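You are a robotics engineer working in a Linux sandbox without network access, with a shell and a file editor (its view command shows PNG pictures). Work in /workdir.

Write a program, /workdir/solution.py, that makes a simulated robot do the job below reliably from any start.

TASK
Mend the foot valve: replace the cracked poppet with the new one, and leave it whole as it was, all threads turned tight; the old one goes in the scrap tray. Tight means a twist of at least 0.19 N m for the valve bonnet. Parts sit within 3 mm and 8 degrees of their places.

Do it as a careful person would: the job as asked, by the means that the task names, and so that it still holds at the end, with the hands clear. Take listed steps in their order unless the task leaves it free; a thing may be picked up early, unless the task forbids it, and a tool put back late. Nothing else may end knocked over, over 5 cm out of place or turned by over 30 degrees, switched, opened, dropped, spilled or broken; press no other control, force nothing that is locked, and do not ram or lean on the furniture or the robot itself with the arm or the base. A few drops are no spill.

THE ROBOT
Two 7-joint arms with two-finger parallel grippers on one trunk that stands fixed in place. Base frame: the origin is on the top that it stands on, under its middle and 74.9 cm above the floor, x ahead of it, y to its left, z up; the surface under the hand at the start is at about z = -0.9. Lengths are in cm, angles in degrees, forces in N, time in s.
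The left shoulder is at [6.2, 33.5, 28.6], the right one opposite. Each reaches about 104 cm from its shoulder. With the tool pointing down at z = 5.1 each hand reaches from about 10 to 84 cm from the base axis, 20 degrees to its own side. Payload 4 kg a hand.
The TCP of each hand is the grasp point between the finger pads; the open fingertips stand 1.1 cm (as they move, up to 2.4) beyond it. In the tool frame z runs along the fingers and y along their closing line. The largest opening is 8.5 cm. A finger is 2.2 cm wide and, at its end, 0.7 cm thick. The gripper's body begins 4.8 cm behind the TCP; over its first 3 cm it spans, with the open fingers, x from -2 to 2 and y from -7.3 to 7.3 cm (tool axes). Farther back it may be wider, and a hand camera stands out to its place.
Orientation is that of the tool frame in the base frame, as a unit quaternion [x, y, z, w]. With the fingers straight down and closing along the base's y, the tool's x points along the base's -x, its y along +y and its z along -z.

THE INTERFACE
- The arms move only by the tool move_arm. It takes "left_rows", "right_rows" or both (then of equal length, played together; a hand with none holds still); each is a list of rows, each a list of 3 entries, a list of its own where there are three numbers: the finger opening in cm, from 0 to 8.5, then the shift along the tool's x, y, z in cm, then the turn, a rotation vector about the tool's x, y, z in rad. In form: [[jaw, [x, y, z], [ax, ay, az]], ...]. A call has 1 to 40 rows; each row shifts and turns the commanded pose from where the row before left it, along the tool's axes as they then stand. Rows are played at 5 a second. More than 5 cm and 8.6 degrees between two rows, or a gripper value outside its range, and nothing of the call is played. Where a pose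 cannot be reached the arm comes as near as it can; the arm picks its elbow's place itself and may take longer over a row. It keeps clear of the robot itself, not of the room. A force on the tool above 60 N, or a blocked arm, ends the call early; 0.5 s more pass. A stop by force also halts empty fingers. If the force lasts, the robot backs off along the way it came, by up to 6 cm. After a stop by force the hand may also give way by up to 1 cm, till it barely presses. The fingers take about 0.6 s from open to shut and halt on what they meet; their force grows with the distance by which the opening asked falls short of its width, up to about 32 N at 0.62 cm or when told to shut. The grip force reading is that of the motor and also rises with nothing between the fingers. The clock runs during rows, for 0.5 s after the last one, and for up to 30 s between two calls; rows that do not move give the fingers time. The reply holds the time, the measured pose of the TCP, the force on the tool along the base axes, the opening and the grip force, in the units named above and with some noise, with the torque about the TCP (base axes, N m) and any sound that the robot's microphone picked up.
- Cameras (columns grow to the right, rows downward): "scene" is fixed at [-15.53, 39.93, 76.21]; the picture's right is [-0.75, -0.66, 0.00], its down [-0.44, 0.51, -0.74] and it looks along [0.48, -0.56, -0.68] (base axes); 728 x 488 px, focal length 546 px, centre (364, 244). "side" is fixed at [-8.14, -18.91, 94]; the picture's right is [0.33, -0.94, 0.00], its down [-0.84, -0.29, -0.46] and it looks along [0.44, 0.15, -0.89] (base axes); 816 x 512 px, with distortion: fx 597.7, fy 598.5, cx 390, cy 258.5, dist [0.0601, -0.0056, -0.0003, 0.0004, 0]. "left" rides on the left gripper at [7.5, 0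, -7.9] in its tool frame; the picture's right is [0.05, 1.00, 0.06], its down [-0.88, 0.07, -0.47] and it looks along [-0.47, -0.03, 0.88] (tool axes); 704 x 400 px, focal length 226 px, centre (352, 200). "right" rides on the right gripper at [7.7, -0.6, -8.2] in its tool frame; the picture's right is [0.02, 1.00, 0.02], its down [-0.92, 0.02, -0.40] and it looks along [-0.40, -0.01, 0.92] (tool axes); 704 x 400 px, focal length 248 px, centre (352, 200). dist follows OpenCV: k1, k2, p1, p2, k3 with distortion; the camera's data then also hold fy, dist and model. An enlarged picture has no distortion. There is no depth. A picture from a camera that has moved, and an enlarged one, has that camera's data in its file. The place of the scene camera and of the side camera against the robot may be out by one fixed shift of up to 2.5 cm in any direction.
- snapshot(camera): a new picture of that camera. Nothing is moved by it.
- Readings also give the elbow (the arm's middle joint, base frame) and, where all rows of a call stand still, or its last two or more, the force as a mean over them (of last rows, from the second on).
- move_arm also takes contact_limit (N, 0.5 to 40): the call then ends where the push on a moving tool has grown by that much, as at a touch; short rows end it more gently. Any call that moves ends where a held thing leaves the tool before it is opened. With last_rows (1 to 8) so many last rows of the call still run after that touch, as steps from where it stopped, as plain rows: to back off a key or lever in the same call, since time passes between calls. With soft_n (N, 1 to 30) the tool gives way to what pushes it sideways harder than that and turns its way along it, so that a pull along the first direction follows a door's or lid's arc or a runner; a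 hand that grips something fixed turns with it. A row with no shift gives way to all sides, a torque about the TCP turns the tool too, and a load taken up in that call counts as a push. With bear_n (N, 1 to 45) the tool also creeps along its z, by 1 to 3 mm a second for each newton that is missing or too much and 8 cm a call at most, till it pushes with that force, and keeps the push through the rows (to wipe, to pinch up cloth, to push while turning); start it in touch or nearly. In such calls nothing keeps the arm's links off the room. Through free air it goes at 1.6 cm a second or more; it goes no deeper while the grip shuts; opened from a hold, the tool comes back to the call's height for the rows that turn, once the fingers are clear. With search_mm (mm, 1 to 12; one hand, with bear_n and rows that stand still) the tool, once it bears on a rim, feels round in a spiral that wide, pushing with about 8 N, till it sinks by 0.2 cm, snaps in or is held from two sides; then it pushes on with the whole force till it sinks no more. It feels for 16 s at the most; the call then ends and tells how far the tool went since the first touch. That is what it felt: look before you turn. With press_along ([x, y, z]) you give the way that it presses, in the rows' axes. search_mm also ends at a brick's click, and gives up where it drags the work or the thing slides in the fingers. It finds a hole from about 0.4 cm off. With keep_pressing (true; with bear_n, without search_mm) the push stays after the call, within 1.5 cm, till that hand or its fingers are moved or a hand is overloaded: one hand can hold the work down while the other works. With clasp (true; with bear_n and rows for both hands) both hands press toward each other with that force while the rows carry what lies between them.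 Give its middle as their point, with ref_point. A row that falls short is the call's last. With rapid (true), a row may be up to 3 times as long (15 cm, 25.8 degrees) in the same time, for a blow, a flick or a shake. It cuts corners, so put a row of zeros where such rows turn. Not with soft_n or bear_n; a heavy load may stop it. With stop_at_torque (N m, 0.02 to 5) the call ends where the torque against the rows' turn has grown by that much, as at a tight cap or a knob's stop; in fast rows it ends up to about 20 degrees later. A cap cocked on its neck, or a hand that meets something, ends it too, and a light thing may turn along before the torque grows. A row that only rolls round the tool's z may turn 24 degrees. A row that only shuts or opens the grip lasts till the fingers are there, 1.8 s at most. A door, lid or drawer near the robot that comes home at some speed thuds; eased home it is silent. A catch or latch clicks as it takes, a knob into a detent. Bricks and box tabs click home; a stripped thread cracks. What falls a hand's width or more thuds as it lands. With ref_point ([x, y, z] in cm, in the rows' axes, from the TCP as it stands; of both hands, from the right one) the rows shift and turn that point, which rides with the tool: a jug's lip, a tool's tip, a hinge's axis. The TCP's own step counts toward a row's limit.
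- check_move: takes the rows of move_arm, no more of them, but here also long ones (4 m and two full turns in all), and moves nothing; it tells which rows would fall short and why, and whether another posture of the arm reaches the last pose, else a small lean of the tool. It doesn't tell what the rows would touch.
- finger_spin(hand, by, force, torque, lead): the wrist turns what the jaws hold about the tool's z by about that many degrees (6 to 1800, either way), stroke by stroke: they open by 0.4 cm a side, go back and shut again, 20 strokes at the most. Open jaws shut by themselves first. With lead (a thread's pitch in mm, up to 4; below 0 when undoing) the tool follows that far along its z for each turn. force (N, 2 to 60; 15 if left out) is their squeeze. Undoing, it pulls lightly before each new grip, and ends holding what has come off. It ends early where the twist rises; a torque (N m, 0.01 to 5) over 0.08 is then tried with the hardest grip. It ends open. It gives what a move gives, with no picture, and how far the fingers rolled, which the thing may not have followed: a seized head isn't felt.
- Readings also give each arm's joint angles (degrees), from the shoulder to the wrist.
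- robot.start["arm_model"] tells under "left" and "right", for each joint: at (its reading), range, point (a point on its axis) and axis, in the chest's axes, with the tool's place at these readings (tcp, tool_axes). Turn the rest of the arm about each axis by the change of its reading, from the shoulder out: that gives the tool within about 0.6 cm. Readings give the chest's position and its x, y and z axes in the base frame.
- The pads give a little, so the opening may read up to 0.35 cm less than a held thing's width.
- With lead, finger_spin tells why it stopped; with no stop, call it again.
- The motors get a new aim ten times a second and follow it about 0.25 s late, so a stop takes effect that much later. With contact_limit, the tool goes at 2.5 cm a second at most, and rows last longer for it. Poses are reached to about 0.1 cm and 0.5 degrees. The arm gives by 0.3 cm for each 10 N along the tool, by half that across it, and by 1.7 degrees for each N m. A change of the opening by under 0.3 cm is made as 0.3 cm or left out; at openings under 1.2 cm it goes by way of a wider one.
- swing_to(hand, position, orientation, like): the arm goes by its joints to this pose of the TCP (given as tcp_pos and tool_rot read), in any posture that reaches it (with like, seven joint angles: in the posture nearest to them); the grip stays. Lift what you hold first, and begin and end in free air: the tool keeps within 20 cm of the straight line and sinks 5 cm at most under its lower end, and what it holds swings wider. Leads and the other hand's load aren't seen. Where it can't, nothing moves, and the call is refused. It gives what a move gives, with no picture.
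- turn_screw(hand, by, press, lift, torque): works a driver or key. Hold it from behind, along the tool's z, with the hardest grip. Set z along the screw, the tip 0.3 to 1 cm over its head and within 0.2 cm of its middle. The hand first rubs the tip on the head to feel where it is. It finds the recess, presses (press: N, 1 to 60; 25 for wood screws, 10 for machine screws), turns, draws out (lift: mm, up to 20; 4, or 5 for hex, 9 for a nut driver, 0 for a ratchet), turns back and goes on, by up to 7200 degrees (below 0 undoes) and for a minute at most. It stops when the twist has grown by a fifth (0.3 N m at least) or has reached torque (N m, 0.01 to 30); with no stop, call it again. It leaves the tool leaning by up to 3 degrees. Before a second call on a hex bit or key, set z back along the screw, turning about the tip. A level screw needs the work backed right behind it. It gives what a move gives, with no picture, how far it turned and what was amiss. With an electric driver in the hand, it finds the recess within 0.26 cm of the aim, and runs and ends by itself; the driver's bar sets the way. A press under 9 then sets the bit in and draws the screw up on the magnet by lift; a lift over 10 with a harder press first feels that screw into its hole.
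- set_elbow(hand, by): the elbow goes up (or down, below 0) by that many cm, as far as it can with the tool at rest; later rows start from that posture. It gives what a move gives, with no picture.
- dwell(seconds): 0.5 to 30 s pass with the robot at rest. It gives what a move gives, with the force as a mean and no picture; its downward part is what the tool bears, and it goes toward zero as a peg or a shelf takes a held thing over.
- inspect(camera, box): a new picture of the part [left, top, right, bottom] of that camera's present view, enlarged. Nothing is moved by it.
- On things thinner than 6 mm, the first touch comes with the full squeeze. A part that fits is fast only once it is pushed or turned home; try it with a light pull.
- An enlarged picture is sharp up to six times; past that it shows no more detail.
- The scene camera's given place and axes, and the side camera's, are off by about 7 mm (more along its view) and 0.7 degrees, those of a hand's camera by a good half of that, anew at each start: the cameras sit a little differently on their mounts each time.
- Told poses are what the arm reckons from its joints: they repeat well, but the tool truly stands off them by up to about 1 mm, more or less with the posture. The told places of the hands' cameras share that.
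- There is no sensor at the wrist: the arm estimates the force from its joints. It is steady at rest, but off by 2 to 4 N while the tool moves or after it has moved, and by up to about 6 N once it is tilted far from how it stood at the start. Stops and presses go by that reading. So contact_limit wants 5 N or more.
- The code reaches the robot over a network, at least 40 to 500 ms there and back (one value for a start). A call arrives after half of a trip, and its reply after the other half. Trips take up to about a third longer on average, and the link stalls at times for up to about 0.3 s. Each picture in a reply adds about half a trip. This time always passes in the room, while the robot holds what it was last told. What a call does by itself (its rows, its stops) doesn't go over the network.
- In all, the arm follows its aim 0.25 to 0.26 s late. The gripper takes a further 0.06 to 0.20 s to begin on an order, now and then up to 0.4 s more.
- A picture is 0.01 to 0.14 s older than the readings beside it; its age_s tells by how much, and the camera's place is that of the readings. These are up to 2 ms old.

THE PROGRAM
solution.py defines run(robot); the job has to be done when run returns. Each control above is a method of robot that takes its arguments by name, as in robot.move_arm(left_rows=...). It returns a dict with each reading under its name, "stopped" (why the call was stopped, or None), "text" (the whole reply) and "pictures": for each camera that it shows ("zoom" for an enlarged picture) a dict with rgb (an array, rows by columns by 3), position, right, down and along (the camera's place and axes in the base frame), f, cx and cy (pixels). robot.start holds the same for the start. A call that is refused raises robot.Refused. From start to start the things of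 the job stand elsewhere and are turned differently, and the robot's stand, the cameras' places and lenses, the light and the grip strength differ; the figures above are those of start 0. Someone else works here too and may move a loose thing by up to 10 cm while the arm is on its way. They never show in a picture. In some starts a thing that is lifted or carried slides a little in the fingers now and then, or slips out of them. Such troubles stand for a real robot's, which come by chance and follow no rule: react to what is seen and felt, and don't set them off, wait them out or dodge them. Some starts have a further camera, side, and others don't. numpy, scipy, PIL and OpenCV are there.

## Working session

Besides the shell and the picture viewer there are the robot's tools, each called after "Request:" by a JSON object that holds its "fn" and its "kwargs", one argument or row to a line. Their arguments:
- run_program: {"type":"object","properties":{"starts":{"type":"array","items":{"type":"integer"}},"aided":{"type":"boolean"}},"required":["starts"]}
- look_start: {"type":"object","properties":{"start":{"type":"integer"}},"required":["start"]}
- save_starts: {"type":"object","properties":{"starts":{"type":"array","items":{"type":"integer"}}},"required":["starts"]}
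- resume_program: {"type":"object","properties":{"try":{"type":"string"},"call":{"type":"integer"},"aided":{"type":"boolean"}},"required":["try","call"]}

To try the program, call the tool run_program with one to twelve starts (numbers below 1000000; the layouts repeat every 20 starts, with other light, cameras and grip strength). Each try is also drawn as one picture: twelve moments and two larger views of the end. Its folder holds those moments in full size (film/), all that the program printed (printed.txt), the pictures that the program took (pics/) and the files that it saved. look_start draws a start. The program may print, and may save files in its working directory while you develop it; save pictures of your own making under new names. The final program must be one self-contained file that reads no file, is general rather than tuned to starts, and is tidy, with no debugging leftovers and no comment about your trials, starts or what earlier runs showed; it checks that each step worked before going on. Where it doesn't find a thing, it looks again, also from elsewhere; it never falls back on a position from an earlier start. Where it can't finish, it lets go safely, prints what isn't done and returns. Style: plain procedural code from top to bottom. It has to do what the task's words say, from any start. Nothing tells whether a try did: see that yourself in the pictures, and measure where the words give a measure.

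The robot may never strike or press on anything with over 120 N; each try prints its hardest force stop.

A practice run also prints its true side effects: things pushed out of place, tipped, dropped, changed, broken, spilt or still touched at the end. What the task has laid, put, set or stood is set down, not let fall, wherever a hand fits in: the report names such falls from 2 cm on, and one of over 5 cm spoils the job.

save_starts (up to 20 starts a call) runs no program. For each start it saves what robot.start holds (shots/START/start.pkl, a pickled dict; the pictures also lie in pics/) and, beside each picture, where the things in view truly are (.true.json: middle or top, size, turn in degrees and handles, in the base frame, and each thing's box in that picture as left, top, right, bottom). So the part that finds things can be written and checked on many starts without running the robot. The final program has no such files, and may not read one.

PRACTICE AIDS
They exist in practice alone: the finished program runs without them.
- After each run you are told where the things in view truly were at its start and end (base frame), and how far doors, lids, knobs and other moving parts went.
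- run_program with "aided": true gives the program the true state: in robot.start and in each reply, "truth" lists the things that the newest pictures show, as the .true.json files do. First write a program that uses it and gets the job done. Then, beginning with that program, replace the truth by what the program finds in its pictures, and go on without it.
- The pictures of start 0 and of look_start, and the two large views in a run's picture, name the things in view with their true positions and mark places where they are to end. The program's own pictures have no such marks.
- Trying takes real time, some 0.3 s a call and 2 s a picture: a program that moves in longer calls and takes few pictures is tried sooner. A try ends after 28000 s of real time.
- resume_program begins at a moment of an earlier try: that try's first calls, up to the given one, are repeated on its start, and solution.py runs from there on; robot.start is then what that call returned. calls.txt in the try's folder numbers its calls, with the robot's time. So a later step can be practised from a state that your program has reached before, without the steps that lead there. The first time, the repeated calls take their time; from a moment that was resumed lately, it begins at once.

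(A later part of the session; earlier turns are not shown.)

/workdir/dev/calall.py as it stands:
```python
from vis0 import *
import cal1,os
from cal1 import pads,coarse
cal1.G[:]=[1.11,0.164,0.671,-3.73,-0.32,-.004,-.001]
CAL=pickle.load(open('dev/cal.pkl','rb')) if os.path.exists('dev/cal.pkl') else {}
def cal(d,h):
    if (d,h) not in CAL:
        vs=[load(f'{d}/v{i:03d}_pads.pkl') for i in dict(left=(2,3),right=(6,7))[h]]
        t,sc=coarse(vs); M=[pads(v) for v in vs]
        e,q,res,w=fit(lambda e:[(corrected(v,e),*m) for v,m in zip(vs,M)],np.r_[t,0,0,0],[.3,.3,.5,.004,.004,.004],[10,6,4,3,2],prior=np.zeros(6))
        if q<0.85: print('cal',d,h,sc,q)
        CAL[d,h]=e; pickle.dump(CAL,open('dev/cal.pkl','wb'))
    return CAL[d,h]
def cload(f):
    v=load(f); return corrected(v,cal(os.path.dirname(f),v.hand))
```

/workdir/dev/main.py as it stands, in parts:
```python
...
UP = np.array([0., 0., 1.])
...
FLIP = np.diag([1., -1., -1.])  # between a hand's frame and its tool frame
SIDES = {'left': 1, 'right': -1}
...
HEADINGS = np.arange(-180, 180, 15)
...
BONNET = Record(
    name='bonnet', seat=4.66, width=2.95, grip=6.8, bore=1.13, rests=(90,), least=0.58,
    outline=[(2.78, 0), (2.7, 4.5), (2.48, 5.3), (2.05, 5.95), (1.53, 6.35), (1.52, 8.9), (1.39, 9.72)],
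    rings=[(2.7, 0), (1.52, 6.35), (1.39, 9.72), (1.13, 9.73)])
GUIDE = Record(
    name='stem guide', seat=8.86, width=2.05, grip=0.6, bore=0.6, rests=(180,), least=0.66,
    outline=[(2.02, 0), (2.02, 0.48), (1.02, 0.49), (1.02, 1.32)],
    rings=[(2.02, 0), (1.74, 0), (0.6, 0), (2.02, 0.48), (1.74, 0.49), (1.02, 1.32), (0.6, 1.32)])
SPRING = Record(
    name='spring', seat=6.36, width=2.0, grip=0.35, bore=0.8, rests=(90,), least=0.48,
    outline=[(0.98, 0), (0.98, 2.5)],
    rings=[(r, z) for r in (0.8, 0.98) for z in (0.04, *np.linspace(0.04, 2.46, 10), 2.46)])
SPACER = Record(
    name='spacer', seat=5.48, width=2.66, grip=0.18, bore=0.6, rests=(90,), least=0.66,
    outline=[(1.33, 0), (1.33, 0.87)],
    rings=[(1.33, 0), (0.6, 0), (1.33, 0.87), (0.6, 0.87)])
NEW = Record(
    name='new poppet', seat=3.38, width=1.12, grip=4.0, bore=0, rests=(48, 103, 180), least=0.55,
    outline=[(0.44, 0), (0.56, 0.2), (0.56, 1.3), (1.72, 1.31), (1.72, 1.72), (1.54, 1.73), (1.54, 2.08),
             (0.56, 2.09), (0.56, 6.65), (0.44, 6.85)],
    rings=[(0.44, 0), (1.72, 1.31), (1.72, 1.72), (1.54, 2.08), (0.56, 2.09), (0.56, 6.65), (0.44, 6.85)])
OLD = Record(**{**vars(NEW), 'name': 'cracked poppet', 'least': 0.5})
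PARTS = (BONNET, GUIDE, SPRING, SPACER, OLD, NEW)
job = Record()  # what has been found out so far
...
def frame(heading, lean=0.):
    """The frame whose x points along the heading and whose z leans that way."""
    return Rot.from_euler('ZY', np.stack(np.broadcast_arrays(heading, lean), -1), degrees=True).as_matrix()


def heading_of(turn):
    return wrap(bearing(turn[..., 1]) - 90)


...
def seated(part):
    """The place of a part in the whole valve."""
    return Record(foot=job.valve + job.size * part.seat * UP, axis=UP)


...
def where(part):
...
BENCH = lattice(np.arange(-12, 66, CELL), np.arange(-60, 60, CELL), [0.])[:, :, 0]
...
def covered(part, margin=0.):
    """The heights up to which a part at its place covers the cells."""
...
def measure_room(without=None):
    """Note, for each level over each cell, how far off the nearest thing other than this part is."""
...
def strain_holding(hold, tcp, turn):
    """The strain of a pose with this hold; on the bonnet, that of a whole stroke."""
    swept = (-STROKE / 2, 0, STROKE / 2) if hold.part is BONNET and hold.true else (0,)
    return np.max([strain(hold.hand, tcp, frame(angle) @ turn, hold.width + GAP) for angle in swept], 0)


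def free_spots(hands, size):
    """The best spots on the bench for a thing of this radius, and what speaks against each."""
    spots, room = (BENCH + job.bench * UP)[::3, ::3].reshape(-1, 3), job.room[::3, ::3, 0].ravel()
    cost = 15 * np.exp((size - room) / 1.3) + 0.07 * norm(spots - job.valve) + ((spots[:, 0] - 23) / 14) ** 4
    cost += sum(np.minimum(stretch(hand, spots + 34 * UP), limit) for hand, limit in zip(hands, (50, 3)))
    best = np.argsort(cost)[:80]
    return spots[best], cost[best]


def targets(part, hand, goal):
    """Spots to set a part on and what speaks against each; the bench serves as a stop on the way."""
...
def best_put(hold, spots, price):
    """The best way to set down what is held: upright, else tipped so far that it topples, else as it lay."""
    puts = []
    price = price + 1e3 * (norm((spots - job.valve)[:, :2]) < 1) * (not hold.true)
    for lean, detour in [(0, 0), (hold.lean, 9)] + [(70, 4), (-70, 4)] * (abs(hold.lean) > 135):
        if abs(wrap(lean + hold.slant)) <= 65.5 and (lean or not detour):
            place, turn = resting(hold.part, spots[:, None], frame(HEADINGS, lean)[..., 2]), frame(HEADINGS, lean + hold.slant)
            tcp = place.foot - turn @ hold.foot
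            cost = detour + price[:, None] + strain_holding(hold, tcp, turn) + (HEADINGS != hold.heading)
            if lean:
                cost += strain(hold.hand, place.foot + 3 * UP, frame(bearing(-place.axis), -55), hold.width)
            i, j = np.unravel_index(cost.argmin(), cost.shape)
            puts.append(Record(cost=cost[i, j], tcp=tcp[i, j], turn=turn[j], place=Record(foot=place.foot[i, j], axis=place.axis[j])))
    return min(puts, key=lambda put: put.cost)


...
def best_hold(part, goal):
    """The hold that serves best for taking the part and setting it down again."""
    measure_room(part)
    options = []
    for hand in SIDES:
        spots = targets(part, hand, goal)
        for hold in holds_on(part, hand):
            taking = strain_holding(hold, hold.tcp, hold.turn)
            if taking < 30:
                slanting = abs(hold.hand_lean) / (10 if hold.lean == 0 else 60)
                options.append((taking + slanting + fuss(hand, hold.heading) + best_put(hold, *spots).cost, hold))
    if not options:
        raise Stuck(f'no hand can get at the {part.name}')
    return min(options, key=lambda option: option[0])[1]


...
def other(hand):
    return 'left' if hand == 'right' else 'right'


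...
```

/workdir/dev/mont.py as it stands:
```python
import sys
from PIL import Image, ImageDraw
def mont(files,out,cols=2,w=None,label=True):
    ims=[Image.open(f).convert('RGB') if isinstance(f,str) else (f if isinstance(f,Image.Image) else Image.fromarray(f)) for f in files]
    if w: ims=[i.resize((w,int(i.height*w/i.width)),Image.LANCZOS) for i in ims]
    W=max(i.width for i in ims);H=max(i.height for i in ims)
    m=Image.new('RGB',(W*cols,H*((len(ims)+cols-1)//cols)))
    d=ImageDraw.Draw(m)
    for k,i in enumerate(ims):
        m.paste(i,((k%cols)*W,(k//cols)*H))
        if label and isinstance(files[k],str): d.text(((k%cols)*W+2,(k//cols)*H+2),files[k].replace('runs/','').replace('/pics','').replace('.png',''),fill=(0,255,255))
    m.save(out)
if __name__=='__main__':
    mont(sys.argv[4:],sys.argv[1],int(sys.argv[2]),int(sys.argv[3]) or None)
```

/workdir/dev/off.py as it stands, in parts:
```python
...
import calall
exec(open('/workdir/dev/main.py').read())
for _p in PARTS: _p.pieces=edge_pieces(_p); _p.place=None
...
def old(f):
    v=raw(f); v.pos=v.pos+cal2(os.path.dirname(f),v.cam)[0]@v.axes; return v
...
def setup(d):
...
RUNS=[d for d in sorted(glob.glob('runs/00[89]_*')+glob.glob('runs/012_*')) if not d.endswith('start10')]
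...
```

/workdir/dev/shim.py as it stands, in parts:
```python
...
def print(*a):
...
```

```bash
    steps = [(tcp, turn @ FLIP) for tcp, turn in steps_through(hand, poses, step, swing)]
    return [[job.jaw[hand], ((there - here) @ now).tolist(), Rot.from_matrix(now.T @ then).as_rotvec().tolist()]
            for (here, now), (there, then) in zip(steps, steps[1:])]


def can_go(hand, poses):
    rows = rows_through(hand, poses, 15, 40)
    try:
        return 'every row is in reach' in job.robot.check_move(**{hand + '_rows': rows})['text']
    except job.robot.Refused:
        return False


def play(hand, rows, **limits):
    """Play the rows; True if a touch ended them."""
    for first in range(0, len(rows), 40):
        job.reply = job.robot.move_arm(**{hand + '_rows': rows[first:first + 40]}, **limits)
        stopped = job.reply['stopped']
        if stopped and 'as much as was asked' in stopped:
            return True
        if stopped:
            raise Mishap(stopped)
    return False


def failure(hand, tcp, turn, why):
    """Note a pose as one to avoid, and give the mishap to raise."""
    job.failed[hand].append((tcp, turn))
    return Mishap(f'the {hand} hand {why}')


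def go(hand, *poses, step=3.5, swing=8.):
    play(hand, rows_through(hand, poses, step, swing))
    if norm(pose(hand)[0] - poses[-1][0]) > 1:
        raise failure(hand, *poses[-1], 'fell short')


def settle(hand, tcp, turn):
    """Go to a pose close by, as exactly as the arm can."""
    for _ in range(3):
        if norm(pose(hand)[0] - tcp) > 0.07 or abs(pose(hand)[1] - turn).max() > 0.009:
            go(hand, (tcp, turn), step=0.5)


def feel(hand, tcp, turn, step, force=6):
    """Go toward a pose till something is in the way, and tell how far short the hand stays.

    The force is only an estimate, so a touch counts once it comes again at the same place.
    """
    short = np.inf
    while play(hand, rows_through(hand, [(tcp, turn)], step, 4), contact_limit=force):
        before, short, step = short, norm(pose(hand)[0] - tcp), min(step, 0.2)
        if before - short < 0.15:
            break
    return norm(pose(hand)[0] - tcp)


def set_jaws(hand, width):
    job.jaw[hand] = float(np.clip(width, 0, 8.5))
    play(hand, [[job.jaw[hand], [0, 0, 0], [0, 0, 0]]])


def swing(hand, tcp, heading, posture):
    """Bring an arm into a posture; where the robot refuses, the arm stays as it is."""
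    try:
        job.reply = job.robot.swing_to(hand=hand, position=[float(v) for v in tcp], like=[float(v) for v in posture],
                                       orientation=Rot.from_matrix(frame(heading) @ FLIP).as_quat().tolist())
    except job.robot.Refused as refusal:
        print('Keeping the posture:', refusal)


def straighten(hand):
    swing(hand, [38, 30 * SIDES[hand], 42], 0, [5, 5, 0, 80, 0, 95, -5])


def clear_level():
    """The height of the TCP at which the fingers and their load pass over the open valve."""
    return job.bench + 12.2 * job.size + (norm(job.hold.foot) if job.hold else 2.4)


def travel(hand, tcp, turn):
    """Rise, go across as low as there is room, straight or round the robot's posts, and feel the way down."""
    measure_room()
    here, now = pose(hand)
    over = tcp * FLAT + max(tcp[2], clear_level()) * UP
    load = [[*job.hold.foot, radius(job.hold.part)]] if job.hold else []
    ways = []
    for level in max(here[2], over[2]) + np.array([0, 2, 4, 7, 11, 16]):
        for detour in ([], [(np.array([30, (here[1] + tcp[1]) / 2, level]), frame(0))]):
            way = [(here * FLAT + level * UP, now), *detour, (tcp * FLAT + level * UP, turn)]
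            steps = [step for step in steps_through(hand, way, 1.5, 10) if step[0][2] > level - 0.1]
            press = crowding(*map(np.array, zip(*steps)), max(job.jaw[hand], opening(hand)), load)
            if press.max() < max(press[0], press[-1]) + 3:
                ways.append((press.max() + 0.08 * level + 0.6 * len(detour), way + [(over, turn)]))
    way = next((way for _, way in sorted(ways, key=lambda way: way[0]) if can_go(hand, way + [(tcp, turn)])), None)
    if way is None:
        raise failure(hand, tcp, turn, 'finds no way')
    go(hand, *way, step=2.5 if job.hold else 3.5)
    if over[2] > tcp[2] and feel(hand, tcp, turn, 0.5, 9) > 0.5:
        raise failure(hand, tcp, turn, 'met something on its way down')


def make_way(hand, tcp):
    """Take the other arm out of this one's way; it leans away from work close to its foot."""
    idle = other(hand)
    side, base = SIDES[idle], job.shoulder[idle] * FLAT
    if job.stance[idle] == 'working':
        travel(idle, np.array([30., 48 * side, 40]), frame(0))
        job.stance[idle] = 'parked'
    if job.stance[idle] == 'parked' and norm(tcp * FLAT - base) < 19:
        inward = np.clip(-side * bearing(tcp - base), 0, 90)
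        swing(idle, base + frame(side * (113 - inward)) @ [28, 0, 35.6], side * (68 - inward), [inward, -30, 70, 100, 30, 100, 0])
        job.stance[idle] = 'leaning'
    if job.stance[hand] == 'leaning':
        straighten(hand)
    job.stance[hand] = 'working'


def stand_at(hand, station):
    if norm(pose(hand)[0] - station) > 1:
        make_way(hand, station)
        job.jaw[hand] = 8.5
        travel(hand, station, frame(0))


def stations_near(point):
    """The places to look from, each with its hand; those that look down on the point come first."""
    stations = [(hand, np.array(station) * [1., side, 1]) for hand, side in SIDES.items() for station in STATIONS]
    return sorted(stations, key=lambda station: norm((station[1] - point)[:2] - [6, 0]))


# ---------------------------------------------------------------- finding a part

def close_views(part, place):
    """Two views of a part from just over it, from different sides."""
    measure_room()
    tips = middle(part, place) * FLAT + (top(part, place) + 3) * UP
    turns = frame(*lattice(HEADINGS, [0, -20]).reshape(-1, 2).T)
    tcps = tips + fingertip(6) * turns[..., 2]
    costs = {hand: strain(hand, tcps, turns, 6) + fuss(hand, heading_of(turns)) + 3 * turns[:, 2, 0] for hand in SIDES}
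    hand = min(SIDES, key=lambda hand: costs[hand].min())
    views = []
    while len(views) < 2 and costs[hand].min() < 20:
        tcp, turn = tcps[costs[hand].argmin()], turns[costs[hand].argmin()]
        make_way(hand, tcp)
        job.jaw[hand] = 6.
        travel(hand, tcp, turn)
        views.append(look_at(hand, part, place, 1.5))
        costs[hand] += np.maximum(0, 85 - abs(wrap(heading_of(turns) - heading_of(turn)))) / 15
    return views


def floor_under(point):
    """The spot of the bench, the plate or the tray under a point."""
    cell = cell_of(point)
    return point * FLAT + (job.bench + 0.4 * job.tray[cell] + 0.8 * (job.fixed[cell] > 0)) * UP


def sightings(part):
    """Places where the part seems to be: piece by piece of the bench, from one station after another."""
    if norm((part.last_seen - job.valve)[:2]) < 3:
        yield seated(part)
    others = [middle(each, each.place) for each in PARTS if each.place and where(each) != 'valve']
    tiles = part.last_seen * FLAT + lattice(np.arange(-54, 55, 18), np.arange(-90, 91, 30), [job.bench]).reshape(-1, 3)
    tiles = [tile for tile in tiles if -12 < tile[0] < 60 and abs(tile[1]) < 66]
    for hand, station in stations_near(part.last_seen):
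        for tile in sorted(tiles, key=lambda tile: norm(tile - part.last_seen)):
            if norm((station - tile)[:2] - [8, 0]) > 33:
                continue
            stand_at(hand, station)
            spots = [floor_under(spot) for spot in tile + lattice([-6, 0, 6], [-12, -6, 0, 6, 12], [0]).reshape(-1, 3)]
            guesses = [resting(part, spot, axis) for spot in spots for axis in resting_axes(part)]
            guesses = [guess for guess in search([look(hand, tile, 13)], part, guesses, 3, 0.25)
                       if all(norm(middle(part, guess) - centre) > 1.5 for centre in others)]
            for guess in apart(part, guesses, 3):
                stand_at(hand, station)
                view = look_at(hand, part, guess, 1)
                place = best_fit([view], part, guess)
                if is_it(view, part, place):
                    yield place


def hunt(part):
    """Find a part that isn't where it was, and how it lies."""
    for guess in sightings(part):
        views = close_views(part, guess)
        place = views and best_fit(views, part, guess)
        if place and is_it(views[0], part, place):
            centre, lean = middle(part, place), lean_of(place.axis)
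            lean = next((rest for rest in (0, *part.rests) if abs(rest - lean) < 8), lean)
            axis = frame(bearing(place.axis), lean)[:, 2].round(9)
            part.place = Record(foot=centre - height(part) / 2 * axis, axis=axis)
            if norm(resting(part, floor_under(centre), axis).foot - part.place.foot) < 0.35:
                part.place = resting(part, floor_under(centre), axis)
            return
    raise Stuck(f"the {part.name} can't be found")


# ---------------------------------------------------------------- handling the parts

def lose(part, point):
    part.place, part.last_seen, job.hold = None, point, None
    return Mishap(f"the {part.name} isn't where it should be")


def is_held(hold):
    return abs(opening(hold.hand) - hold.width) < 0.4


def look_again(hand, part, place):
    """Check from close by that a part is at this place, and note where exactly."""
    part.place = locate(hand, part, place, 1.2)
    if not part.place:
        raise lose(part, middle(part, place))
    if part in (OLD, NEW, SPACER) and where(part) == 'valve':
        job.valve[:2] = (job.valve[:2] + 2 * part.place.foot[:2]) / 3


def just_over(hold, place, tcp):
    """Where the TCP is when the fingertips have risen clear of the part."""
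    return tcp * FLAT + (max(top(hold.part, place) + 0.9, place.foot[2] + 3) + 2.5) * UP


def reach_for(part, goal):
    """Put the open fingers round a part, after a last look at it, and give the hold."""
    hold = best_hold(part, goal)
    hand = hold.hand
    make_way(hand, hold.tcp)
    job.jaw[hand] = float(hold.width + GAP)
    travel(hand, just_over(hold, hold.place, hold.tcp), hold.turn)
    look_again(hand, part, hold.place)
    heading = hold.heading + wrap(bearing(part.place.axis) - bearing(hold.place.axis)) * (0 < abs(hold.lean) < 180)
    hold = hold_on(part, part.place, hand, heading, hold.hand_lean)
    settle(hand, just_over(hold, hold.place, hold.tcp), hold.turn)
    if feel(hand, hold.tcp, hold.turn, 0.35, 7) > 0.35:
        lose(part, middle(part, part.place))
        raise failure(hand, hold.tcp, hold.turn, f"can't get round the {part.name}")
    return hold


def unscrew(hold):
    """Turn the bonnet stroke by stroke, until it follows a light pull."""
    hand, tcp = hold.hand, hold.tcp
    first, last = frame(hold.heading - STROKE / 2), frame(hold.heading + STROKE / 2)
    for _ in range(24):
        go(hand, (tcp, first))
        set_jaws(hand, 0)
        tcp = tcp + PITCH * STROKE / 360 * UP
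        go(hand, (tcp, last))
        if not play(hand, rows_through(hand, [(tcp + 0.9 * UP, last)], 0.15, 4), contact_limit=12):
            return
        set_jaws(hand, hold.width + 1)
    raise Stuck("the bonnet doesn't come off")


def pick_up(part, goal):
    hold = reach_for(part, goal)
    hand = hold.hand
    if part is BONNET and where(part) == 'valve':
        unscrew(hold)
    else:
        set_jaws(hand, 0)
        tcp, turn = pose(hand)
        hold.foot = (hold.place.foot - tcp) @ turn * [1, 0, 1]
    if not is_held(hold):
        raise lose(part, middle(part, part.place))
    job.hold, part.place = hold, None
    tcp, turn = hold.tcp * FLAT + pose(hand)[0] * UP, frame(heading_of(pose(hand)[1]), hold.hand_lean)
    if feel(hand, tcp + 3 * UP, turn, 0.5, 14) > 0.5:
        raise lose(part, tcp)
    go(hand, (tcp * FLAT + max(clear_level(), tcp[2] + 3) * UP, turn), step=1.5)


def lower(hold, put):
    """Lower what is held till it bears; True if it has then got to its place."""
    hand, part = hold.hand, hold.part
    fitting = in_valve(part, put.place)
    slack = 1 if part is BONNET and fitting else 0.35  # the bonnet comes to rest on its thread
    for nudge in [(0, 0), (1, 0), (-1, 0), (0, 1), (0, -1), (1, 1), (-1, -1), (1, -1), (-1, 1)][:9 if fitting else 1]:
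        tcp = put.tcp + 0.2 * frame(heading_of(put.turn))[:, :2] @ nudge
        settle(hand, tcp * FLAT + pose(hand)[0] * UP, put.turn)
        early = feel(hand, tcp - UP, put.turn, 0.15) - 1
        if not is_held(hold):
            raise lose(part, put.place.foot)
        if early < slack:
            return early > -0.8
        heights = np.arange(0, early + 0.3, 0.06)  # it may have slid down in the fingers
        guesses = [Record(foot=put.place.foot + tcp - put.tcp + up * UP, axis=put.place.axis) for up in heights]
        if early < slack + 1.3 and (search([look_at(hand, part, guesses[0], 1)], part, guesses, 0, 0.08)[0].foot - put.place.foot)[2] < slack:
            return True
        go(hand, (pose(hand)[0] + 0.6 * UP, put.turn))
    return False


def put_down(goal):
    hold = job.hold
    hand, part = hold.hand, hold.part
    measure_room()
    put = best_put(hold, *targets(part, hand, goal))
    make_way(hand, put.tcp)
    travel(hand, put.tcp * FLAT + (clear_level() if part.bore and in_valve(part, put.place) else put.tcp[2] + 3.5) * UP, put.turn)
    if not lower(hold, put):
        hold.true = False
        raise failure(hand, put.tcp, put.turn, f"can't set the {part.name} down there")
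    job.hold, part.place = None, Record(foot=put.place.foot + (pose(hand)[0] - put.tcp) * FLAT, axis=put.place.axis)
    if part is BONNET and where(part) == 'valve':
        part.place.foot += 0.65 * UP
    set_jaws(hand, hold.width + GAP)
    go(hand, (just_over(hold, part.place, pose(hand)[0]), put.turn), step=1)
    look_again(hand, part, part.place)


def back_off():
    """After a mishap: let go of what isn't properly held, and rise."""
    hand = next(hand for hand in SIDES if job.stance[hand] == 'working')
    if job.hold and not is_held(job.hold):
        lose(job.hold.part, pose(hand)[0])
    if not job.hold and job.jaw[hand] == 0:
        set_jaws(hand, max(opening(hand), 2.5) + GAP)
    tcp, turn = pose(hand)
    if tcp[2] < clear_level():
        feel(hand, tcp * FLAT + clear_level() * UP, turn, 0.5, 20)


def keep_at(step, *details):
    """Take a step again and again, backing off after each mishap, until it reports that it is done."""
    mishaps, shaken = 0, False
    for _ in range(40):
        try:
            if shaken:
                back_off()
            shaken = False
            if step(*details):
                return
        except (Mishap, job.robot.Refused) as mishap:
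            print('Trying again:', mishap)
            mishaps, shaken = mishaps + 1, True
            if mishaps > 12:
                break
    raise Stuck('too many tries have failed')


def bring(part, goal):
    """One step toward having the part in the valve, in the tray or on the bench; True once it is there."""
    if job.hold:
        put_down(goal)
    elif not part.place:
        hunt(part)
    elif where(part) != goal:
        pick_up(part, goal)
    return part.place and where(part) == goal


def tighten():
    """Turn the bonnet until the twist stops it twice running; True if it then sits as low as it did at first."""
    keep_at(bring, BONNET, 'valve')
    hold = reach_for(BONNET, 'valve')
    hand, stops = hold.hand, 0
    tcp = job.valve + (job.size * (BONNET.seat + BONNET.grip) + 0.4 + fingertip(hold.width)) * UP
    for _ in range(24):
        go(hand, (tcp, frame(hold.heading + STROKE / 2)))
        job.reply = job.robot.finger_spin(hand=hand, by=STROKE, force=30, torque=TWIST, lead=10 * PITCH)
        stops = stops + 1 if 'rose to the torque' in job.reply['text'] else 0
        set_jaws(hand, hold.width + GAP)
        if stops == 2:
            break
    go(hand, (tcp, hold.turn), (just_over(hold, BONNET.place, tcp), hold.turn), step=1)
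    BONNET.place = refine(close_views(BONNET, seated(BONNET)), BONNET, seated(BONNET), 0.5)
    if stops == 2 and BONNET.place.foot[2] < seated(BONNET).foot[2] + 0.3:
        return True
    keep_at(bring, BONNET, 'bench')
    return False


# ---------------------------------------------------------------- the job

def take_stock(robot):
    start, level = robot.start, np.zeros(BENCH.shape[:2])
    vars(job).update(
        robot=robot, reply=start, hold=None, size=1., bench=-0.5, valve=0 * UP, whole_view={}, heights=None,
        clutter=level, fixed=level, tray=level > 0, jaw=dict.fromkeys(SIDES, 8.5), stance=dict.fromkeys(SIDES, 'working'),
        mount_error=dict.fromkeys(SIDES, 0 * UP), failed={hand: [] for hand in SIDES},
        shoulder={hand: FLAT * start['arm_model'][hand]['point'][0] + UP * start['arm_model'][hand]['point'][1]
                  + start['chest position'] for hand in SIDES})
    for part in PARTS:
        part.place, part.pieces = None, edge_pieces(part)


def ready_arms():
    """Bring both arms, high over the bench, into a posture in which the wrists can roll either way."""
    for hand in SIDES:
        tcp, turn = pose(hand)
        play(hand, rows_through(hand, [(tcp * FLAT + 42 * UP, turn)], 3.5, 8))
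    for hand in sorted(SIDES, key=lambda hand: -SIDES[hand] * pose(hand)[0][1]):
        tcp, turn = pose(hand)
        play(hand, rows_through(hand, [(np.array([min(tcp[0], 40), tcp[1], 42]), turn)], 3.5, 8))
        straighten(hand)
    return True


def check_camera(hand):
    """Measure how the hand's camera sits, against another background if the pads don't stand out."""
    job.whole_view[hand] = look(hand)
    fits = []
    for station in STATIONS:
        stand_at(hand, np.array(station) * [1., SIDES[hand], 1])
        views = []
        for width in (5, 1.5):
            set_jaws(hand, width)
            tcp, turn = pose(hand)
            views.append(look(hand, tcp + turn @ [1.1, 0, -0.3], 2.4))
        set_jaws(hand, 8.5)
        fits.append(mount_error(views))
        if fits[-1][1] > 0.8:
            break
    job.mount_error[hand] = max(fits, key=lambda fit: fit[1])[0]
    job.whole_view[hand] = look(hand)
    return True


def overviews(stations):
    views = []
    for hand, station in stations:
        stand_at(hand, station)
        views.append(look(hand))
    return views


def map_bench(views, stations):
    """Look over the bench from some more stations; True if the views then show the valve and the tray."""
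    views += overviews([(hand, np.array(station) * [1., side, 1]) for hand, side in SIDES.items() for station in stations])
    spots = lattice(np.arange(2, 51, 6), np.arange(-42, 43, 6), job.bench + np.array([-0.6, 0.6])).reshape(-1, 3)
    bonnet = search(views, BONNET, [Record(foot=spot + BONNET.seat * UP, axis=UP) for spot in spots], 3, 0.5)[0]
    tray = find_tray(views)
    if tray is None or bonnet.score < 0.2:
        return False
    job.valve, job.tray, BONNET.place = bonnet.foot * FLAT + job.bench * UP, tray, bonnet
    job.fixed = fixed_things(views)
    known = (CELL * ndimage.distance_transform_edt((job.fixed == 0) & ~tray) < 3) | (BENCH[..., 0] < 17)
    job.clutter = np.minimum(skyline(views), np.where(known, 0.5, 30))
    return True


def touch_bench():
    """Find the bench's height with the fingertips."""
    measure_room()
    hand = min(SIDES, key=lambda hand: stretch(hand, job.valve + 42 * UP))
    spot = free_spots([hand], 4)[0][0]
    turn = frame(HEADINGS[np.argmin(strain(hand, spot + 2.6 * UP, frame(HEADINGS), 2) + fuss(hand, HEADINGS))])
    make_way(hand, spot)
    job.jaw[hand] = 2.
    travel(hand, spot + 4.5 * UP, turn)
    if not 0.3 < feel(hand, spot, turn, 0.15) < 4.1:
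        raise failure(hand, spot, turn, "doesn't find the bench")
    job.bench = job.valve[2] = pose(hand)[0][2] - fingertip(opening(hand))
    return True


def measure_valve():
    """Find the valve's axis and size from close by, and from them the places of the parts inside."""
    views, fits = close_views(BONNET, seated(BONNET)), []
    for job.size in np.arange(0.9, 1.1, 0.005):
        fits.append((refine(views, BONNET, search(views, BONNET, [seated(BONNET)], 1.5, 0.1)[0], 0), job.size))
    bonnet, job.size = max(fits, key=lambda fit: fit[0].score)
    job.valve[:2] = bonnet.foot[:2]
    for part in (BONNET, GUIDE, SPRING, SPACER, OLD):
        part.place = seated(part)
    return bonnet.score > 0.85 * BONNET.least


def find_new_poppet():
    NEW.last_seen = job.valve - [3, 0, 0]
    hunt(NEW)
    job.clutter = np.where(covered(NEW, 1) > 0, 0, job.clutter)
    return True


def survey():
    for hand in SIDES:
        keep_at(check_camera, hand)
    views = []
    if not (map_bench(views, STATIONS[:2]) or map_bench(views, STATIONS[2:])):
        raise Stuck("the valve or the scrap tray can't be found")
    for step in (touch_bench, measure_valve, find_new_poppet):
        keep_at(step)


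def check_scrap():
    """Look at the tray afresh, as someone may have moved it; True if the cracked poppet is in it."""
    stations = stations_near(BENCH[job.tray].mean(0))
    tray = find_tray(overviews([station for station in stations if station[0] == stations[0][0]][1::-1]))
    job.tray = job.tray if tray is None else tray
    if OLD.place:
        look_again(stations[0][0], OLD, OLD.place)
    if OLD.place and where(OLD) == 'tray':
        return True
    keep_at(bring, OLD, 'tray')
    return False


def hands_clear():
    """Set down what is still held and take both hands up out of the way."""
    if job.hold:
        put_down('bench')
    for hand in SIDES:
        if job.stance[hand] == 'working':
            back_off()
            stand_at(hand, np.array(STATIONS[0]) * [1., SIDES[hand], 1])
    return True


def run(robot):
    take_stock(robot)
    steps = [('get the arms ready', keep_at, ready_arms), ('find the things', survey)]
    steps += [(f'take off the {part.name}', keep_at, bring, part, 'bench') for part in (BONNET, GUIDE, SPRING, SPACER)]
    steps += [('scrap the cracked poppet', keep_at, bring, OLD, 'tray')]
    steps += [(f'fit the {part.name}', keep_at, bring, part, 'valve') for part in (NEW, SPACER, SPRING, GUIDE, BONNET)]
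    steps += [('tighten the bonnet', keep_at, tighten), ('check the scrap tray', keep_at, check_scrap)]
    try:
        while steps:
            steps[0][1](*steps[0][2:])
            del steps[0]
        print('The valve is mended.')
    except (Stuck, Mishap, robot.Refused) as trouble:
        print(f'Stopping: {trouble}. Not done:', ', '.join(step[0] for step in steps))
    try:
        keep_at(hands_clear)
    except Stuck:
        print("Not done: the hands couldn't be taken clear.")
'''
open('dev/main.py','w').write(head+tail)
EOF
cat > dev/shim.py <<'EOF'

# ======== DEV SHIM ========
import builtins, pickle, time, functools, traceback
np.set_printoptions(precision=2, suppress=True, linewidth=200)
DEV = dict(n=0, depth=0, truth=[], tag='', rgb=None)
def log(*a):
    with open('log.txt', 'a') as f: builtins.print('%6.1f' % job.reply['time_s'], ' ' * DEV['depth'], *a, file=f)
def print(*a):
    log('PRINT', *a); builtins.print('%.0f' % job.reply['time_s'], *[str(x)[:150] for x in a])
def short(x):
    if isinstance(x, Record):
        d = vars(x)
        if 'outline' in d: return x.name
        if 'tone' in d: return 'view'
        if 'slant' in d: return f'hold({x.hand} h{x.heading:.0f} l{x.hand_lean:.0f} s{x.slant:.0f} tcp{x.tcp} foot{x.foot})'
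        return '{' + ' '.join(f'{k}={short(v)}' for k, v in d.items()) + '}'
    if isinstance(x, np.ndarray):
        if x.shape == (3, 3): return 'h%.0f/l%.0f' % (heading_of(x), -np.degrees(np.arcsin(np.clip(x[2, 0], -1, 1))))
        return str(x) if x.size < 8 else 'array'
    if isinstance(x, (list, tuple)): return '[' + ', '.join(short(v) for v in x[:4]) + ']'
    if isinstance(x, (float, np.floating)): return '%.2f' % x
    return getattr(x, '__name__', str(x))
def traced(name, enter=False, extra=None):
    f = globals()[name]
    @functools.wraps(f)
    def g(*a, **k):
        if enter: log('>', name, *map(short, a)); DEV['depth'] += 1; tag, DEV['tag'] = DEV['tag'], name
        t = time.process_time()
        try: r = f(*a, **k)
        finally:
            if enter: DEV['depth'] -= 1; DEV['tag'] = tag
        if r is not None or not enter: log('=', name, *([] if enter else map(short, a)), '->', short(r), 'cpu %.1f' % (time.process_time() - t), extra(r, *a) if extra else '')
        return r
    globals()[name] = g
TN = {'bonnet': 'valve bonnet', 'spring': 'valve spring', 'spacer': 'spring spacer'}
def terr(part, place):
    for x in DEV['truth']:
        if x['name'] == TN.get(part.name, part.name) and 'centre' in x:
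            return 'TRUTH %s tilt %s' % (x['centre'], x.get('tilt')) + (' ERR %s' % (middle(part, place) - x['centre']) if place else '')
    return ''
for _n in 'pick_up put_down hunt unscrew tighten touch_bench close_views check_camera check_scrap lower back_off hands_clear'.split(): traced(_n, True)
traced('map_bench', True, lambda r, *a: f'valve {job.valve} {short(BONNET.place)} tray {BENCH[job.tray].mean(0) if r else None}')
traced('measure_valve', True, lambda r: f'valve {job.valve} size {job.size:.3f} ' + terr(BONNET, BONNET.place))
traced('best_hold', extra=lambda h, *a: 'strain %.1f' % strain_holding(h, h.tcp, h.turn))
traced('locate', extra=lambda r, h, p, *a: terr(p, r)); traced('best_fit', extra=lambda r, v, p, *a: terr(p, r)); traced('mount_error'); traced('is_it')
_refine = refine
def refine(views, part, place, *a):
    r = _refine(views, part, place, *a)
    if len(a) < 2 and a != (0,): log('refine', part.name, len(views), short(r), 'moved', r.foot - place.foot)
    return r
_look = look
def look(hand, point=None, half=None):
    v = _look(hand, point, half); DEV['n'] += 1
    d = {k: x for k, x in vars(v).items() if k not in ('tone', 'fields')}
    d.update(png=cv2.imencode('.png', DEV['rgb'])[1], truth=DEV['truth'], cam=hand, state=dict(size=job.size, bench=job.bench, valve=job.valve.copy()))
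    name = 'w%03d_%s.pkl' % (DEV['n'], DEV['tag']); pickle.dump(d, open(name, 'wb')); log('look', name, short(point))
    return v
class Proxy:
    def __init__(s, robot): s.robot = robot; s.start = robot.start; s.Refused = robot.Refused
    def __getattr__(s, name):
        def call(**k):
            try: r = getattr(s.robot, name)(**k)
            except s.Refused as e: log('REFUSED', name, str(e)[:300]); raise
            h = k.get('hand') or ('left' if 'left_rows' in k else 'right')
            text = [l for l in r['text'].split('\n') if not l.startswith(('left_', 'right_', 'chest', 'time_s'))]
            if name in ('snapshot', 'inspect'):
                DEV['truth'] = r.get('truth') or []; DEV['rgb'] = r['pictures'][k['camera'] if name == 'snapshot' else 'zoom']['rgb']
            elif name == 'check_move':
                if 'every row' not in r['text']: log('CHECK', r['text'][:330].replace('\n', ' '))
            else:
                R = Rot.from_quat(r[h + '_tool_rot']).as_matrix() @ FLIP
                log('.', name[:4], h[0], len(k.get(h + '_rows', [])), k.get('contact_limit', ''), r[h + '_tcp_pos'], short(R), 'F', r[h + '_contact_force'], 'Mz', r[h + '_moment'][2], 'o', r[h + '_opening'], 'j', [int(x) for x in r[h + '_joint angles']], 'ez', int(r[h + '_elbow'][2]), *[t.replace("the force on the tool changed by as much as was asked; the commanded pose now lies on the row's line, as far along as the tool got", 'TOUCH') for t in text])
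            return r
        return call
_run = run
def run(robot):
    try: (globals().get('scenario') or _run)(Proxy(robot))
    except Exception: builtins.print(traceback.format_exc()[-900:])
    pickle.dump({k: v for k, v in vars(job).items() if k in ('size', 'bench', 'valve', 'clutter', 'fixed', 'tray', 'heights')}, open('job.pkl', 'wb'))
EOF
cat > dev/build.sh <<'EOF'
#!/bin/bash
# build.sh [extra files]: dev build with logging
cd /workdir && cat dev/main.py dev/shim.py "$@" > solution.py && python -c "import solution" && rm -rf __pycache__ && echo built
EOF
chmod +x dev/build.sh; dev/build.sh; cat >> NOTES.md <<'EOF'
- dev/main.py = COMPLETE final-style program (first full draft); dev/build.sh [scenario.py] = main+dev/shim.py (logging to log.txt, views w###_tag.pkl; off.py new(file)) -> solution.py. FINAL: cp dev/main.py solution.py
EOF
python - <<'EOF'
import pickle
d=pickle.load(open('/workdir/shots/0/start.pkl','rb')); print(d['arm_model']['left']['point'][:3], d['chest position'])
EOF
```

```text
built
[[6.0, 33.0, -12.83], [6.23, 33.49, 0.0], [13.82, 30.68, 19.43]] [0.0, -0.0, 28.58]
```

```bash
cd /workdir && cat > /tmp/t2.py <<'EOF'
exec(open('/workdir/dev/off.py').read())
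q=Rot.from_matrix(frame(0)@FLIP).as_quat()
for d in RUNS:
    T=setup(d); V=[old(f) for f in sorted(glob.glob(d+'/v0*_over.pkl'))]
    vars(job).update(reply={h+k:v for h in SIDES for k,v in (('_tcp_pos',[30,0,30]),('_tool_rot',q))},hold=None,heights=None,stance=dict.fromkeys(SIDES,'working'),failed={h:[] for h in SIDES})
    overviews=lambda s:V
    true=job.valve.copy(); t=time.time()
    ok=map_bench([],[]); print(d,ok,job.valve-true,'%.2f'%BONNET.place.score,'%.1fs'%(time.time()-t),'valve',true[:2],'tray',BENCH[job.tray].mean(0)[:2].round())
    job.valve=true
    for p in PARTS: p.place=seated(p)
    n=T['new poppet']; NEW.place=Record(foot=np.r_[n['centre'][:2],n['foot_top_z'][0]],axis=UP)
    job.clutter = np.where(covered(NEW, 1) > 0, 0, job.clutter)
    out=[]
    for p,g in [(BONNET,'bench'),(GUIDE,'bench'),(SPRING,'bench'),(SPACER,'bench'),(OLD,'tray')]+[(p,'valve') for p in (NEW,SPACER,SPRING,GUIDE,BONNET)]:
        h=best_hold(p,g); s=strain_holding(h,h.tcp,h.turn); p.place=None; measure_room(); put=best_put(h,*targets(p,h.hand,g)); p.place=put.place
        job.stance={h.hand:'working',other(h.hand):'parked'}; job.reply[h.hand+'_tool_rot']=Rot.from_matrix(put.turn@FLIP).as_quat()
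        out.append(f"{p.name[:3]}:{h.hand[0]}{h.heading}/{h.hand_lean}({s:.1f})>{heading_of(put.turn):.0f}({put.cost:.1f})"+(f"@{put.place.foot[0]:.0f},{put.place.foot[1]:.0f}" if where(p)!='valve' else ''))
    print('   ',*out,'%.0fs'%(time.time()-t))
EOF
python /tmp/t2.py
```

```text
runs/008_start1 True [ 0.2 -0.3  0. ] 0.58 1.9s valve [25.3  2.3] tray [22. 19.]
    bon:l-60/0(0.2)>-60(2.1)@24,-24 ste:l-60/0(1.4)>-60(2.5)@14,-8 spr:l-75/0(2.5)>-75(3.4)@15,0 spa:l-90/0(2.2)>-90(4.2)@34,-24 cra:r15/0(0.1)>15(0.3)@22,19 new:l-90/0(0.0)>-90(0.1) spa:l-90/0(1.5)>-90(2.2) spr:l-75/0(1.3)>-75(2.5) ste:l-75/0(0.7)>-75(1.5) bon:l-75/0(0.1)>-75(0.3) 12s
runs/009_start0 True [0.  0.2 0. ] 0.69 2.0s valve [23.5 -7.7] tray [20. 14.]
    bon:l-60/0(0.3)>-60(1.5)@21,-24 ste:l-45/0(1.4)>-45(2.5)@10,-10 spr:l-45/0(2.6)>-45(3.4)@14,-18 spa:l-75/0(2.5)>-75(3.7)@14,-4 cra:l-75/15(0.1)>-75(0.3)@20,13 new:l-75/0(0.5)>-75(0.2) spa:l-75/0(1.5)>-75(2.5) spr:l-45/0(1.8)>-45(2.6) ste:l-45/0(0.8)>-45(1.4) bon:l-60/0(0.1)>-60(0.3) 12s
runs/009_start2 True [ 0.1 -0.1  0. ] 0.61 1.9s valve [22.9  6.6] tray [19. 32.]
    bon:l-75/0(0.2)>-75(2.3)@32,-8 ste:l-75/0(1.1)>-75(3.1)@30,-22 spr:l-90/0(2.7)>-90(3.3)@15,-4 spa:l-90/0(2.5)>-90(3.8)@32,20 cra:r15/0(0.2)>15(1.6)@19,31 new:r30/0(0.3)>30(0.2) spa:r75/0(1.6)>75(2.4) spr:r90/0(1.3)>90(2.7) ste:l-90/0(0.8)>-90(1.2) bon:l-75/0(0.2)>-75(0.2) 12s
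runs/009_start3 True [0.  0.2 0. ] 0.68 1.8s valve [29.  -8.7] tray [22. 10.]
    bon:l-60/0(0.1)>-60(1.5)@22,-26 ste:l-45/0(1.0)>-45(2.4)@15,-4 spr:l-45/0(2.6)>-45(2.8)@14,-18 spa:l-45/0(2.4)>-45(3.5)@34,4 cra:l-45/0(0.2)>-45(0.2)@22,10 new:l-45/0(0.0)>-45(0.2) spa:l-45/0(1.4)>-45(2.4) spr:l-45/0(1.2)>-45(2.6) ste:l-45/0(0.8)>-45(1.0) bon:l-60/0(0.1)>-60(0.1) 12s
runs/009_start4 True [ 0.1 -0.1  0. ] 0.61 1.7s valve [23.9 -9.4] tray [24. 14.]
    bon:r45/0(0.3)>45(2.0)@34,3 ste:r45/0(1.5)>45(3.3)@15,3 spr:r30/0(2.6)>30(3.4)@14,-4 spa:r45/0(1.7)>45(4.2)@36,-8 cra:r45/0(0.1)>45(0.2)@24,14 new:r45/0(0.1)>45(0.1) spa:r45/0(1.5)>45(1.7) spr:r30/0(1.4)>30(2.6) ste:r30/0(0.8)>30(1.4) bon:r45/0(0.0)>45(0.3) 12s
runs/009_start5 True [-0.2 -0.1  0. ] 0.73 1.8s valve [27.2 -8.4] tray [20. 15.]
    bon:l-60/0(0.1)>-60(1.5)@22,-26 ste:l-60/0(1.1)>-60(2.1)@14,-10 spr:l-75/0(2.5)>-75(2.4)@16,-3 spa:l-90/-15(1.3)>-90(2.5)@15,-20 cra:l-90/15(0.1)>-90(0.3)@20,15 new:l-105/0(3.8)>-105(0.2) spa:l-90/-15(1.0)>-90(1.3) spr:l-75/0(1.1)>-75(2.5) ste:l-60/0(0.7)>-60(1.1) bon:l-60/0(0.1)>-60(0.1) 11s
runs/009_start6 True [ 0.2 -0.2  0. ] 0.44 1.8s valve [14.3  4.2] tray [28. 24.]
    bon:l-60/0(0.3)>-60(1.3)@28,-2 ste:l-30/0(1.5)>-30(2.2)@27,9 spr:l-15/0(2.6)>-15(3.0)@14,-9 spa:l-30/0(1.9)>-30(3.6)@16,-22 cra:r45/0(0.1)>45(0.4)@28,24 new:r45/0(0.1)>45(0.1) spa:l-30/0(1.4)>-30(1.9) spr:l-15/0(1.2)>-15(2.6) ste:l-30/0(0.9)>-30(1.5) bon:l-60/0(0.0)>-60(0.3) 12s
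runs/009_start7 True [ 0.1 -0.1  0. ] 0.68 1.8s valve [20.9  2.6] tray [29. 24.]
    bon:r60/0(0.1)>60(1.7)@15,18 ste:r75/0(1.1)>75(2.4)@33,9 spr:r90/0(2.7)>90(2.5)@33,-2 spa:r90/0(2.4)>90(3.5)@32,-8 cra:r90/0(0.2)>90(0.1)@29,24 new:l-15/0(0.1)>-15(0.2) spa:l-75/0(1.4)>-75(2.4) spr:l-90/0(1.1)>-90(2.7) ste:l-90/0(0.8)>-90(1.1) bon:r75/0(0.1)>75(0.1) 11s
runs/009_start8 True [-0.4 -0.3  0. ] 0.59 1.8s valve [ 24.4 -10.7] tray [21. 12.]
    bon:l-60/0(0.2)>-60(1.5)@21,-27 ste:l-75/0(1.1)>-75(2.4)@12,-10 spr:l-90/0(2.7)>-90(2.7)@30,2 spa:l-75/0(2.3)>-75(3.1)@15,0 cra:l-75/0(0.1)>-75(1.3)@22,11 new:l-90/0(0.2)>-90(0.1) spa:l-75/0(1.5)>-75(2.3) spr:l-90/0(1.2)>-90(2.7) ste:l-90/0(0.8)>-90(1.1) bon:l-60/0(0.2)>-60(0.2) 12s
runs/009_start9 True [-0.2  0.3  0. ] 0.54 1.9s valve [ 15.2 -26.3] tray [20. -5.]
    bon:l-30/0(2.4)>-30(3.1)@28,10 ste:l0/0(1.7)>0(4.1)@34,2 spr:l-15/0(3.0)>-105(4.0)@28,-18 spa:l-15/0(2.9)>-15(4.6)@8,-14 cra:l-15/0(0.7)>-15(0.1)@20,-5 new:l15/0(0.9)>15(0.9) spa:l0/0(1.7)>0(2.7) spr:l-75/0(1.4)>-15(4.0) ste:l0/0(1.0)>0(1.7) bon:l-30/0(0.1)>-30(2.4) 10s
runs/012_start11 True [-0.3  0.   0. ] 0.72 1.9s valve [25.3 -9.5] tray [29. 13.]
    bon:r60/0(0.3)>60(1.9)@15,8 ste:r60/0(1.1)>60(3.5)@14,18 spr:r75/0(2.7)>75(3.4)@15,-4 spa:r90/0(2.2)>90(4.4)@20,26 cra:r90/0(0.1)>90(0.2)@29,13 new:r90/0(0.4)>90(0.1) spa:r90/0(1.4)>90(2.2) spr:r90/0(1.4)>90(2.7) ste:r60/0(0.8)>60(1.1) bon:r60/0(0.1)>60(0.3) 11s
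runs/012_start12 True [ 0.3 -0.2  0. ] 0.58 1.8s valve [24.7 -7.8] tray [14. 12.]
    bon:l-60/0(0.2)>-60(1.4)@21,-24 ste:l-60/0(1.5)>-60(2.2)@32,8 spr:l-75/0(2.5)>-75(2.6)@12,-14 spa:l-60/0(2.4)>-60(3.6)@32,16 cra:l-60/15(0.1)>-60(0.3)@14,12 new:l-60/0(0.0)>-60(0.2) spa:l-60/0(1.4)>-60(2.4) spr:l-75/0(1.1)>-75(2.5) ste:l-75/0(0.8)>-75(1.5) bon:l-60/0(0.1)>-60(0.2) 11s
runs/012_start14 True [ 0.1 -0.2  0. ] 0.58 1.8s valve [25.4 -3.8] tray [28. 20.]
    bon:r60/0(0.1)>60(1.8)@15,9 ste:r75/0(1.1)>75(3.0)@33,-20 spr:r90/0(2.7)>90(3.3)@15,-4 spa:r60/0(2.4)>60(3.8)@14,18 cra:r60/0(0.2)>60(0.3)@28,20 new:l0/15(0.5)>0(0.1) spa:r60/0(1.4)>60(2.4) spr:r90/0(1.5)>90(2.7) ste:r90/0(1.1)>90(1.1) bon:r75/0(0.0)>75(0.2) 12s
runs/012_start18 True [ 0.1 -0.2  0. ] 0.58 1.9s valve [26.4 -6.8] tray [20. 16.]
    bon:l-60/0(0.1)>-60(1.4)@24,-24 ste:l-75/0(1.1)>-75(2.1)@14,-6 spr:l-90/0(2.7)>-90(2.6)@32,8 spa:l-75/0(2.3)>-75(3.0)@15,3 cra:l-75/15(0.1)>-75(0.4)@21,16 new:l-45/0(0.0)>-45(0.1) spa:l-30/0(1.5)>-30(2.4) spr:l-15/0(1.3)>-15(2.5) ste:l-30/0(0.9)>-30(0.9) bon:l-60/0(0.1)>-60(0.1) 11s
runs/012_start19 True [-0.2  0.   0. ] 0.73 1.7s valve [27.2 -3.5] tray [19. 14.]
    bon:l-60/0(0.2)>-60(1.6)@32,-21 ste:l-60/0(1.1)>-60(2.2)@14,-9 spr:l-75/0(2.5)>-75(2.7)@15,-2 spa:l-90/0(2.2)>-90(3.0)@21,-26 cra:l-90/15(0.1)>-90(0.2)@19,14 new:l-90/0(0.0)>-90(0.1) spa:l-90/0(1.3)>-90(2.2) spr:l-75/0(1.2)>-75(2.5) ste:l-60/0(0.7)>-60(1.1) bon:l-60/0(0.1)>-60(0.2) 12s
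runs/012_start20 True [0.  0.2 0. ] 0.58 1.8s valve [23.5 -7.7] tray [20. 13.]
    bon:l-60/0(0.3)>-60(1.4)@21,-24 ste:l-45/0(1.4)>-45(2.5)@10,-10 spr:l-45/0(2.6)>-45(3.4)@14,-18 spa:l-30/0(2.3)>-30(4.3)@14,-3 cra:l-30/15(0.1)>-30(0.2)@20,13 new:l-90/0(0.3)>-90(0.2) spa:l-75/0(1.7)>-75(2.5) spr:l-45/0(1.8)>-45(2.6) ste:l-45/0(0.8)>-45(1.4) bon:l-60/0(0.1)>-60(0.3) 12s
runs/012_start21 True [ 0.2 -0.3  0. ] 0.60 2.1s valve [25.3  2.3] tray [22. 19.]
    bon:l-60/0(0.2)>-60(2.1)@24,-24 ste:l-60/0(1.4)>-60(2.5)@14,-8 spr:l-75/0(2.5)>-75(3.0)@15,0 spa:l-90/0(2.2)>-90(4.2)@34,-24 cra:r15/0(0.1)>15(0.3)@22,19 new:l-90/0(0.0)>-90(0.1) spa:l-90/0(1.5)>-90(2.2) spr:l-75/0(1.3)>-75(2.5) ste:l-75/0(0.7)>-75(1.5) bon:l-75/0(0.1)>-75(0.3) 13s
runs/012_start22 True [-0.4  0.4  0. ] 0.57 2.0s valve [22.9  6.6] tray [19. 32.]
    bon:r45/0(0.2)>45(2.2)@30,21 ste:r45/0(1.3)>45(2.8)@12,18 spr:r90/0(2.7)>90(2.7)@30,-6 spa:r75/0(2.4)>75(3.2)@20,20 cra:r75/0(0.2)>75(1.6)@19,31 new:r105/0(0.2)>105(0.2) spa:r105/0(1.5)>105(2.4) spr:r90/0(1.2)>90(2.7) ste:r45/0(0.8)>45(1.3) bon:r45/0(0.3)>45(0.2) 13s
runs/012_start23 True [0.  0.2 0. ] 0.68 1.8s valve [29.  -8.7] tray [22. 10.]
    bon:l-60/0(0.1)>-60(1.5)@22,-26 ste:l-45/0(1.0)>-45(2.4)@15,-4 spr:l-45/0(2.6)>-45(2.9)@14,-18 spa:l-45/0(2.4)>-45(3.5)@36,6 cra:l-45/0(0.2)>-45(0.4)@22,10 new:l-45/0(0.0)>-45(0.2) spa:l-45/0(1.4)>-45(2.4) spr:l-45/0(1.2)>-45(2.6) ste:l-45/0(0.8)>-45(1.0) bon:l-60/0(0.1)>-60(0.1) 12s
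runs/012_start24 True [ 0.1 -0.1  0. ] 0.71 1.9s valve [23.9 -9.4] tray [24. 14.]
    bon:l-60/0(0.2)>-60(2.0)@12,-9 ste:l-60/0(1.6)>-60(2.7)@34,3 spr:l-60/0(2.8)>-60(2.9)@32,-26 spa:l-45/0(2.0)>-45(3.1)@12,-20 cra:l-45/0(0.1)>-45(1.1)@24,14 new:l-45/0(0.2)>-45(0.1) spa:l-45/0(1.4)>-45(2.0) spr:l-60/0(1.3)>-60(2.8) ste:l-60/0(0.8)>-60(1.6) bon:l-60/0(0.1)>-60(0.2) 11s
runs/012_start27 True [ 0.6 -0.1  0. ] 0.61 1.7s valve [20.9  2.6] tray [30. 24.]
    bon:r60/0(0.1)>60(1.8)@16,18 ste:r75/0(1.1)>75(2.7)@34,-6 spr:r90/0(2.7)>90(2.8)@34,8 spa:r90/0(2.4)>90(3.9)@9,12 cra:r90/0(0.2)>90(0.4)@29,24 new:l-15/0(0.1)>-15(0.2) spa:l-45/15(1.9)>-45(1.4) spr:l-90/0(1.1)>-90(2.7) ste:l-90/0(0.8)>-90(1.1) bon:r75/0(0.0)>75(0.1) 11s
runs/012_start28 True [0.1 0.2 0. ] 0.68 1.8s valve [ 24.4 -10.7] tray [22. 12.]
    bon:l-60/0(0.2)>-60(1.5)@22,-26 ste:l-75/0(1.1)>-75(2.3)@12,-10 spr:l-90/0(2.7)>-90(3.0)@30,2 spa:l-105/0(2.4)>-105(3.4)@14,-18 cra:l-105/0(0.1)>-105(1.2)@22,11 new:l-105/0(0.4)>-105(0.1) spa:l-105/0(1.6)>-105(2.4) spr:l-90/0(1.2)>-90(2.7) ste:l-90/0(0.8)>-90(1.1) bon:l-75/0(0.1)>-75(0.2) 11s
```

```bash
cd /workdir && cat > dev/ed.py <<'EOF'
# usage: exec this, then rep(a,b) ..., save()
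src=open('/workdir/dev/main.py').read()
def rep(a,b):
    global src
    assert src.count(a)==1,(a,src.count(a))
    src=src.replace(a,b)
def func(name,text):
    "replace a whole top-level function"
    global src
    i=src.index('\ndef '+name+'(')+1; j=src.find('\n\n\n',i); j=len(src)-1 if j<0 else j
    src=src[:i]+text.strip('\n')+src[j:] if text.strip() else src[:i]+src[j+3:]
def save(): open('/workdir/dev/main.py','w').write(src)
EOF
python - <<'EOF'
exec(open('/workdir/dev/ed.py').read())
rep("(10 if hold.lean == 0 else 60)","(4 if hold.lean == 0 else 60)")
rep("+ (HEADINGS != hold.heading)","+ (HEADINGS != hold.heading) * (2 if hold.part.bore else 0.3)")
rep("((spots[:, 0] - 23) / 14) ** 4","((spots[:, 0] - 24) / 12) ** 4")
save()
EOF
dev/build.sh
```

```text
built
```

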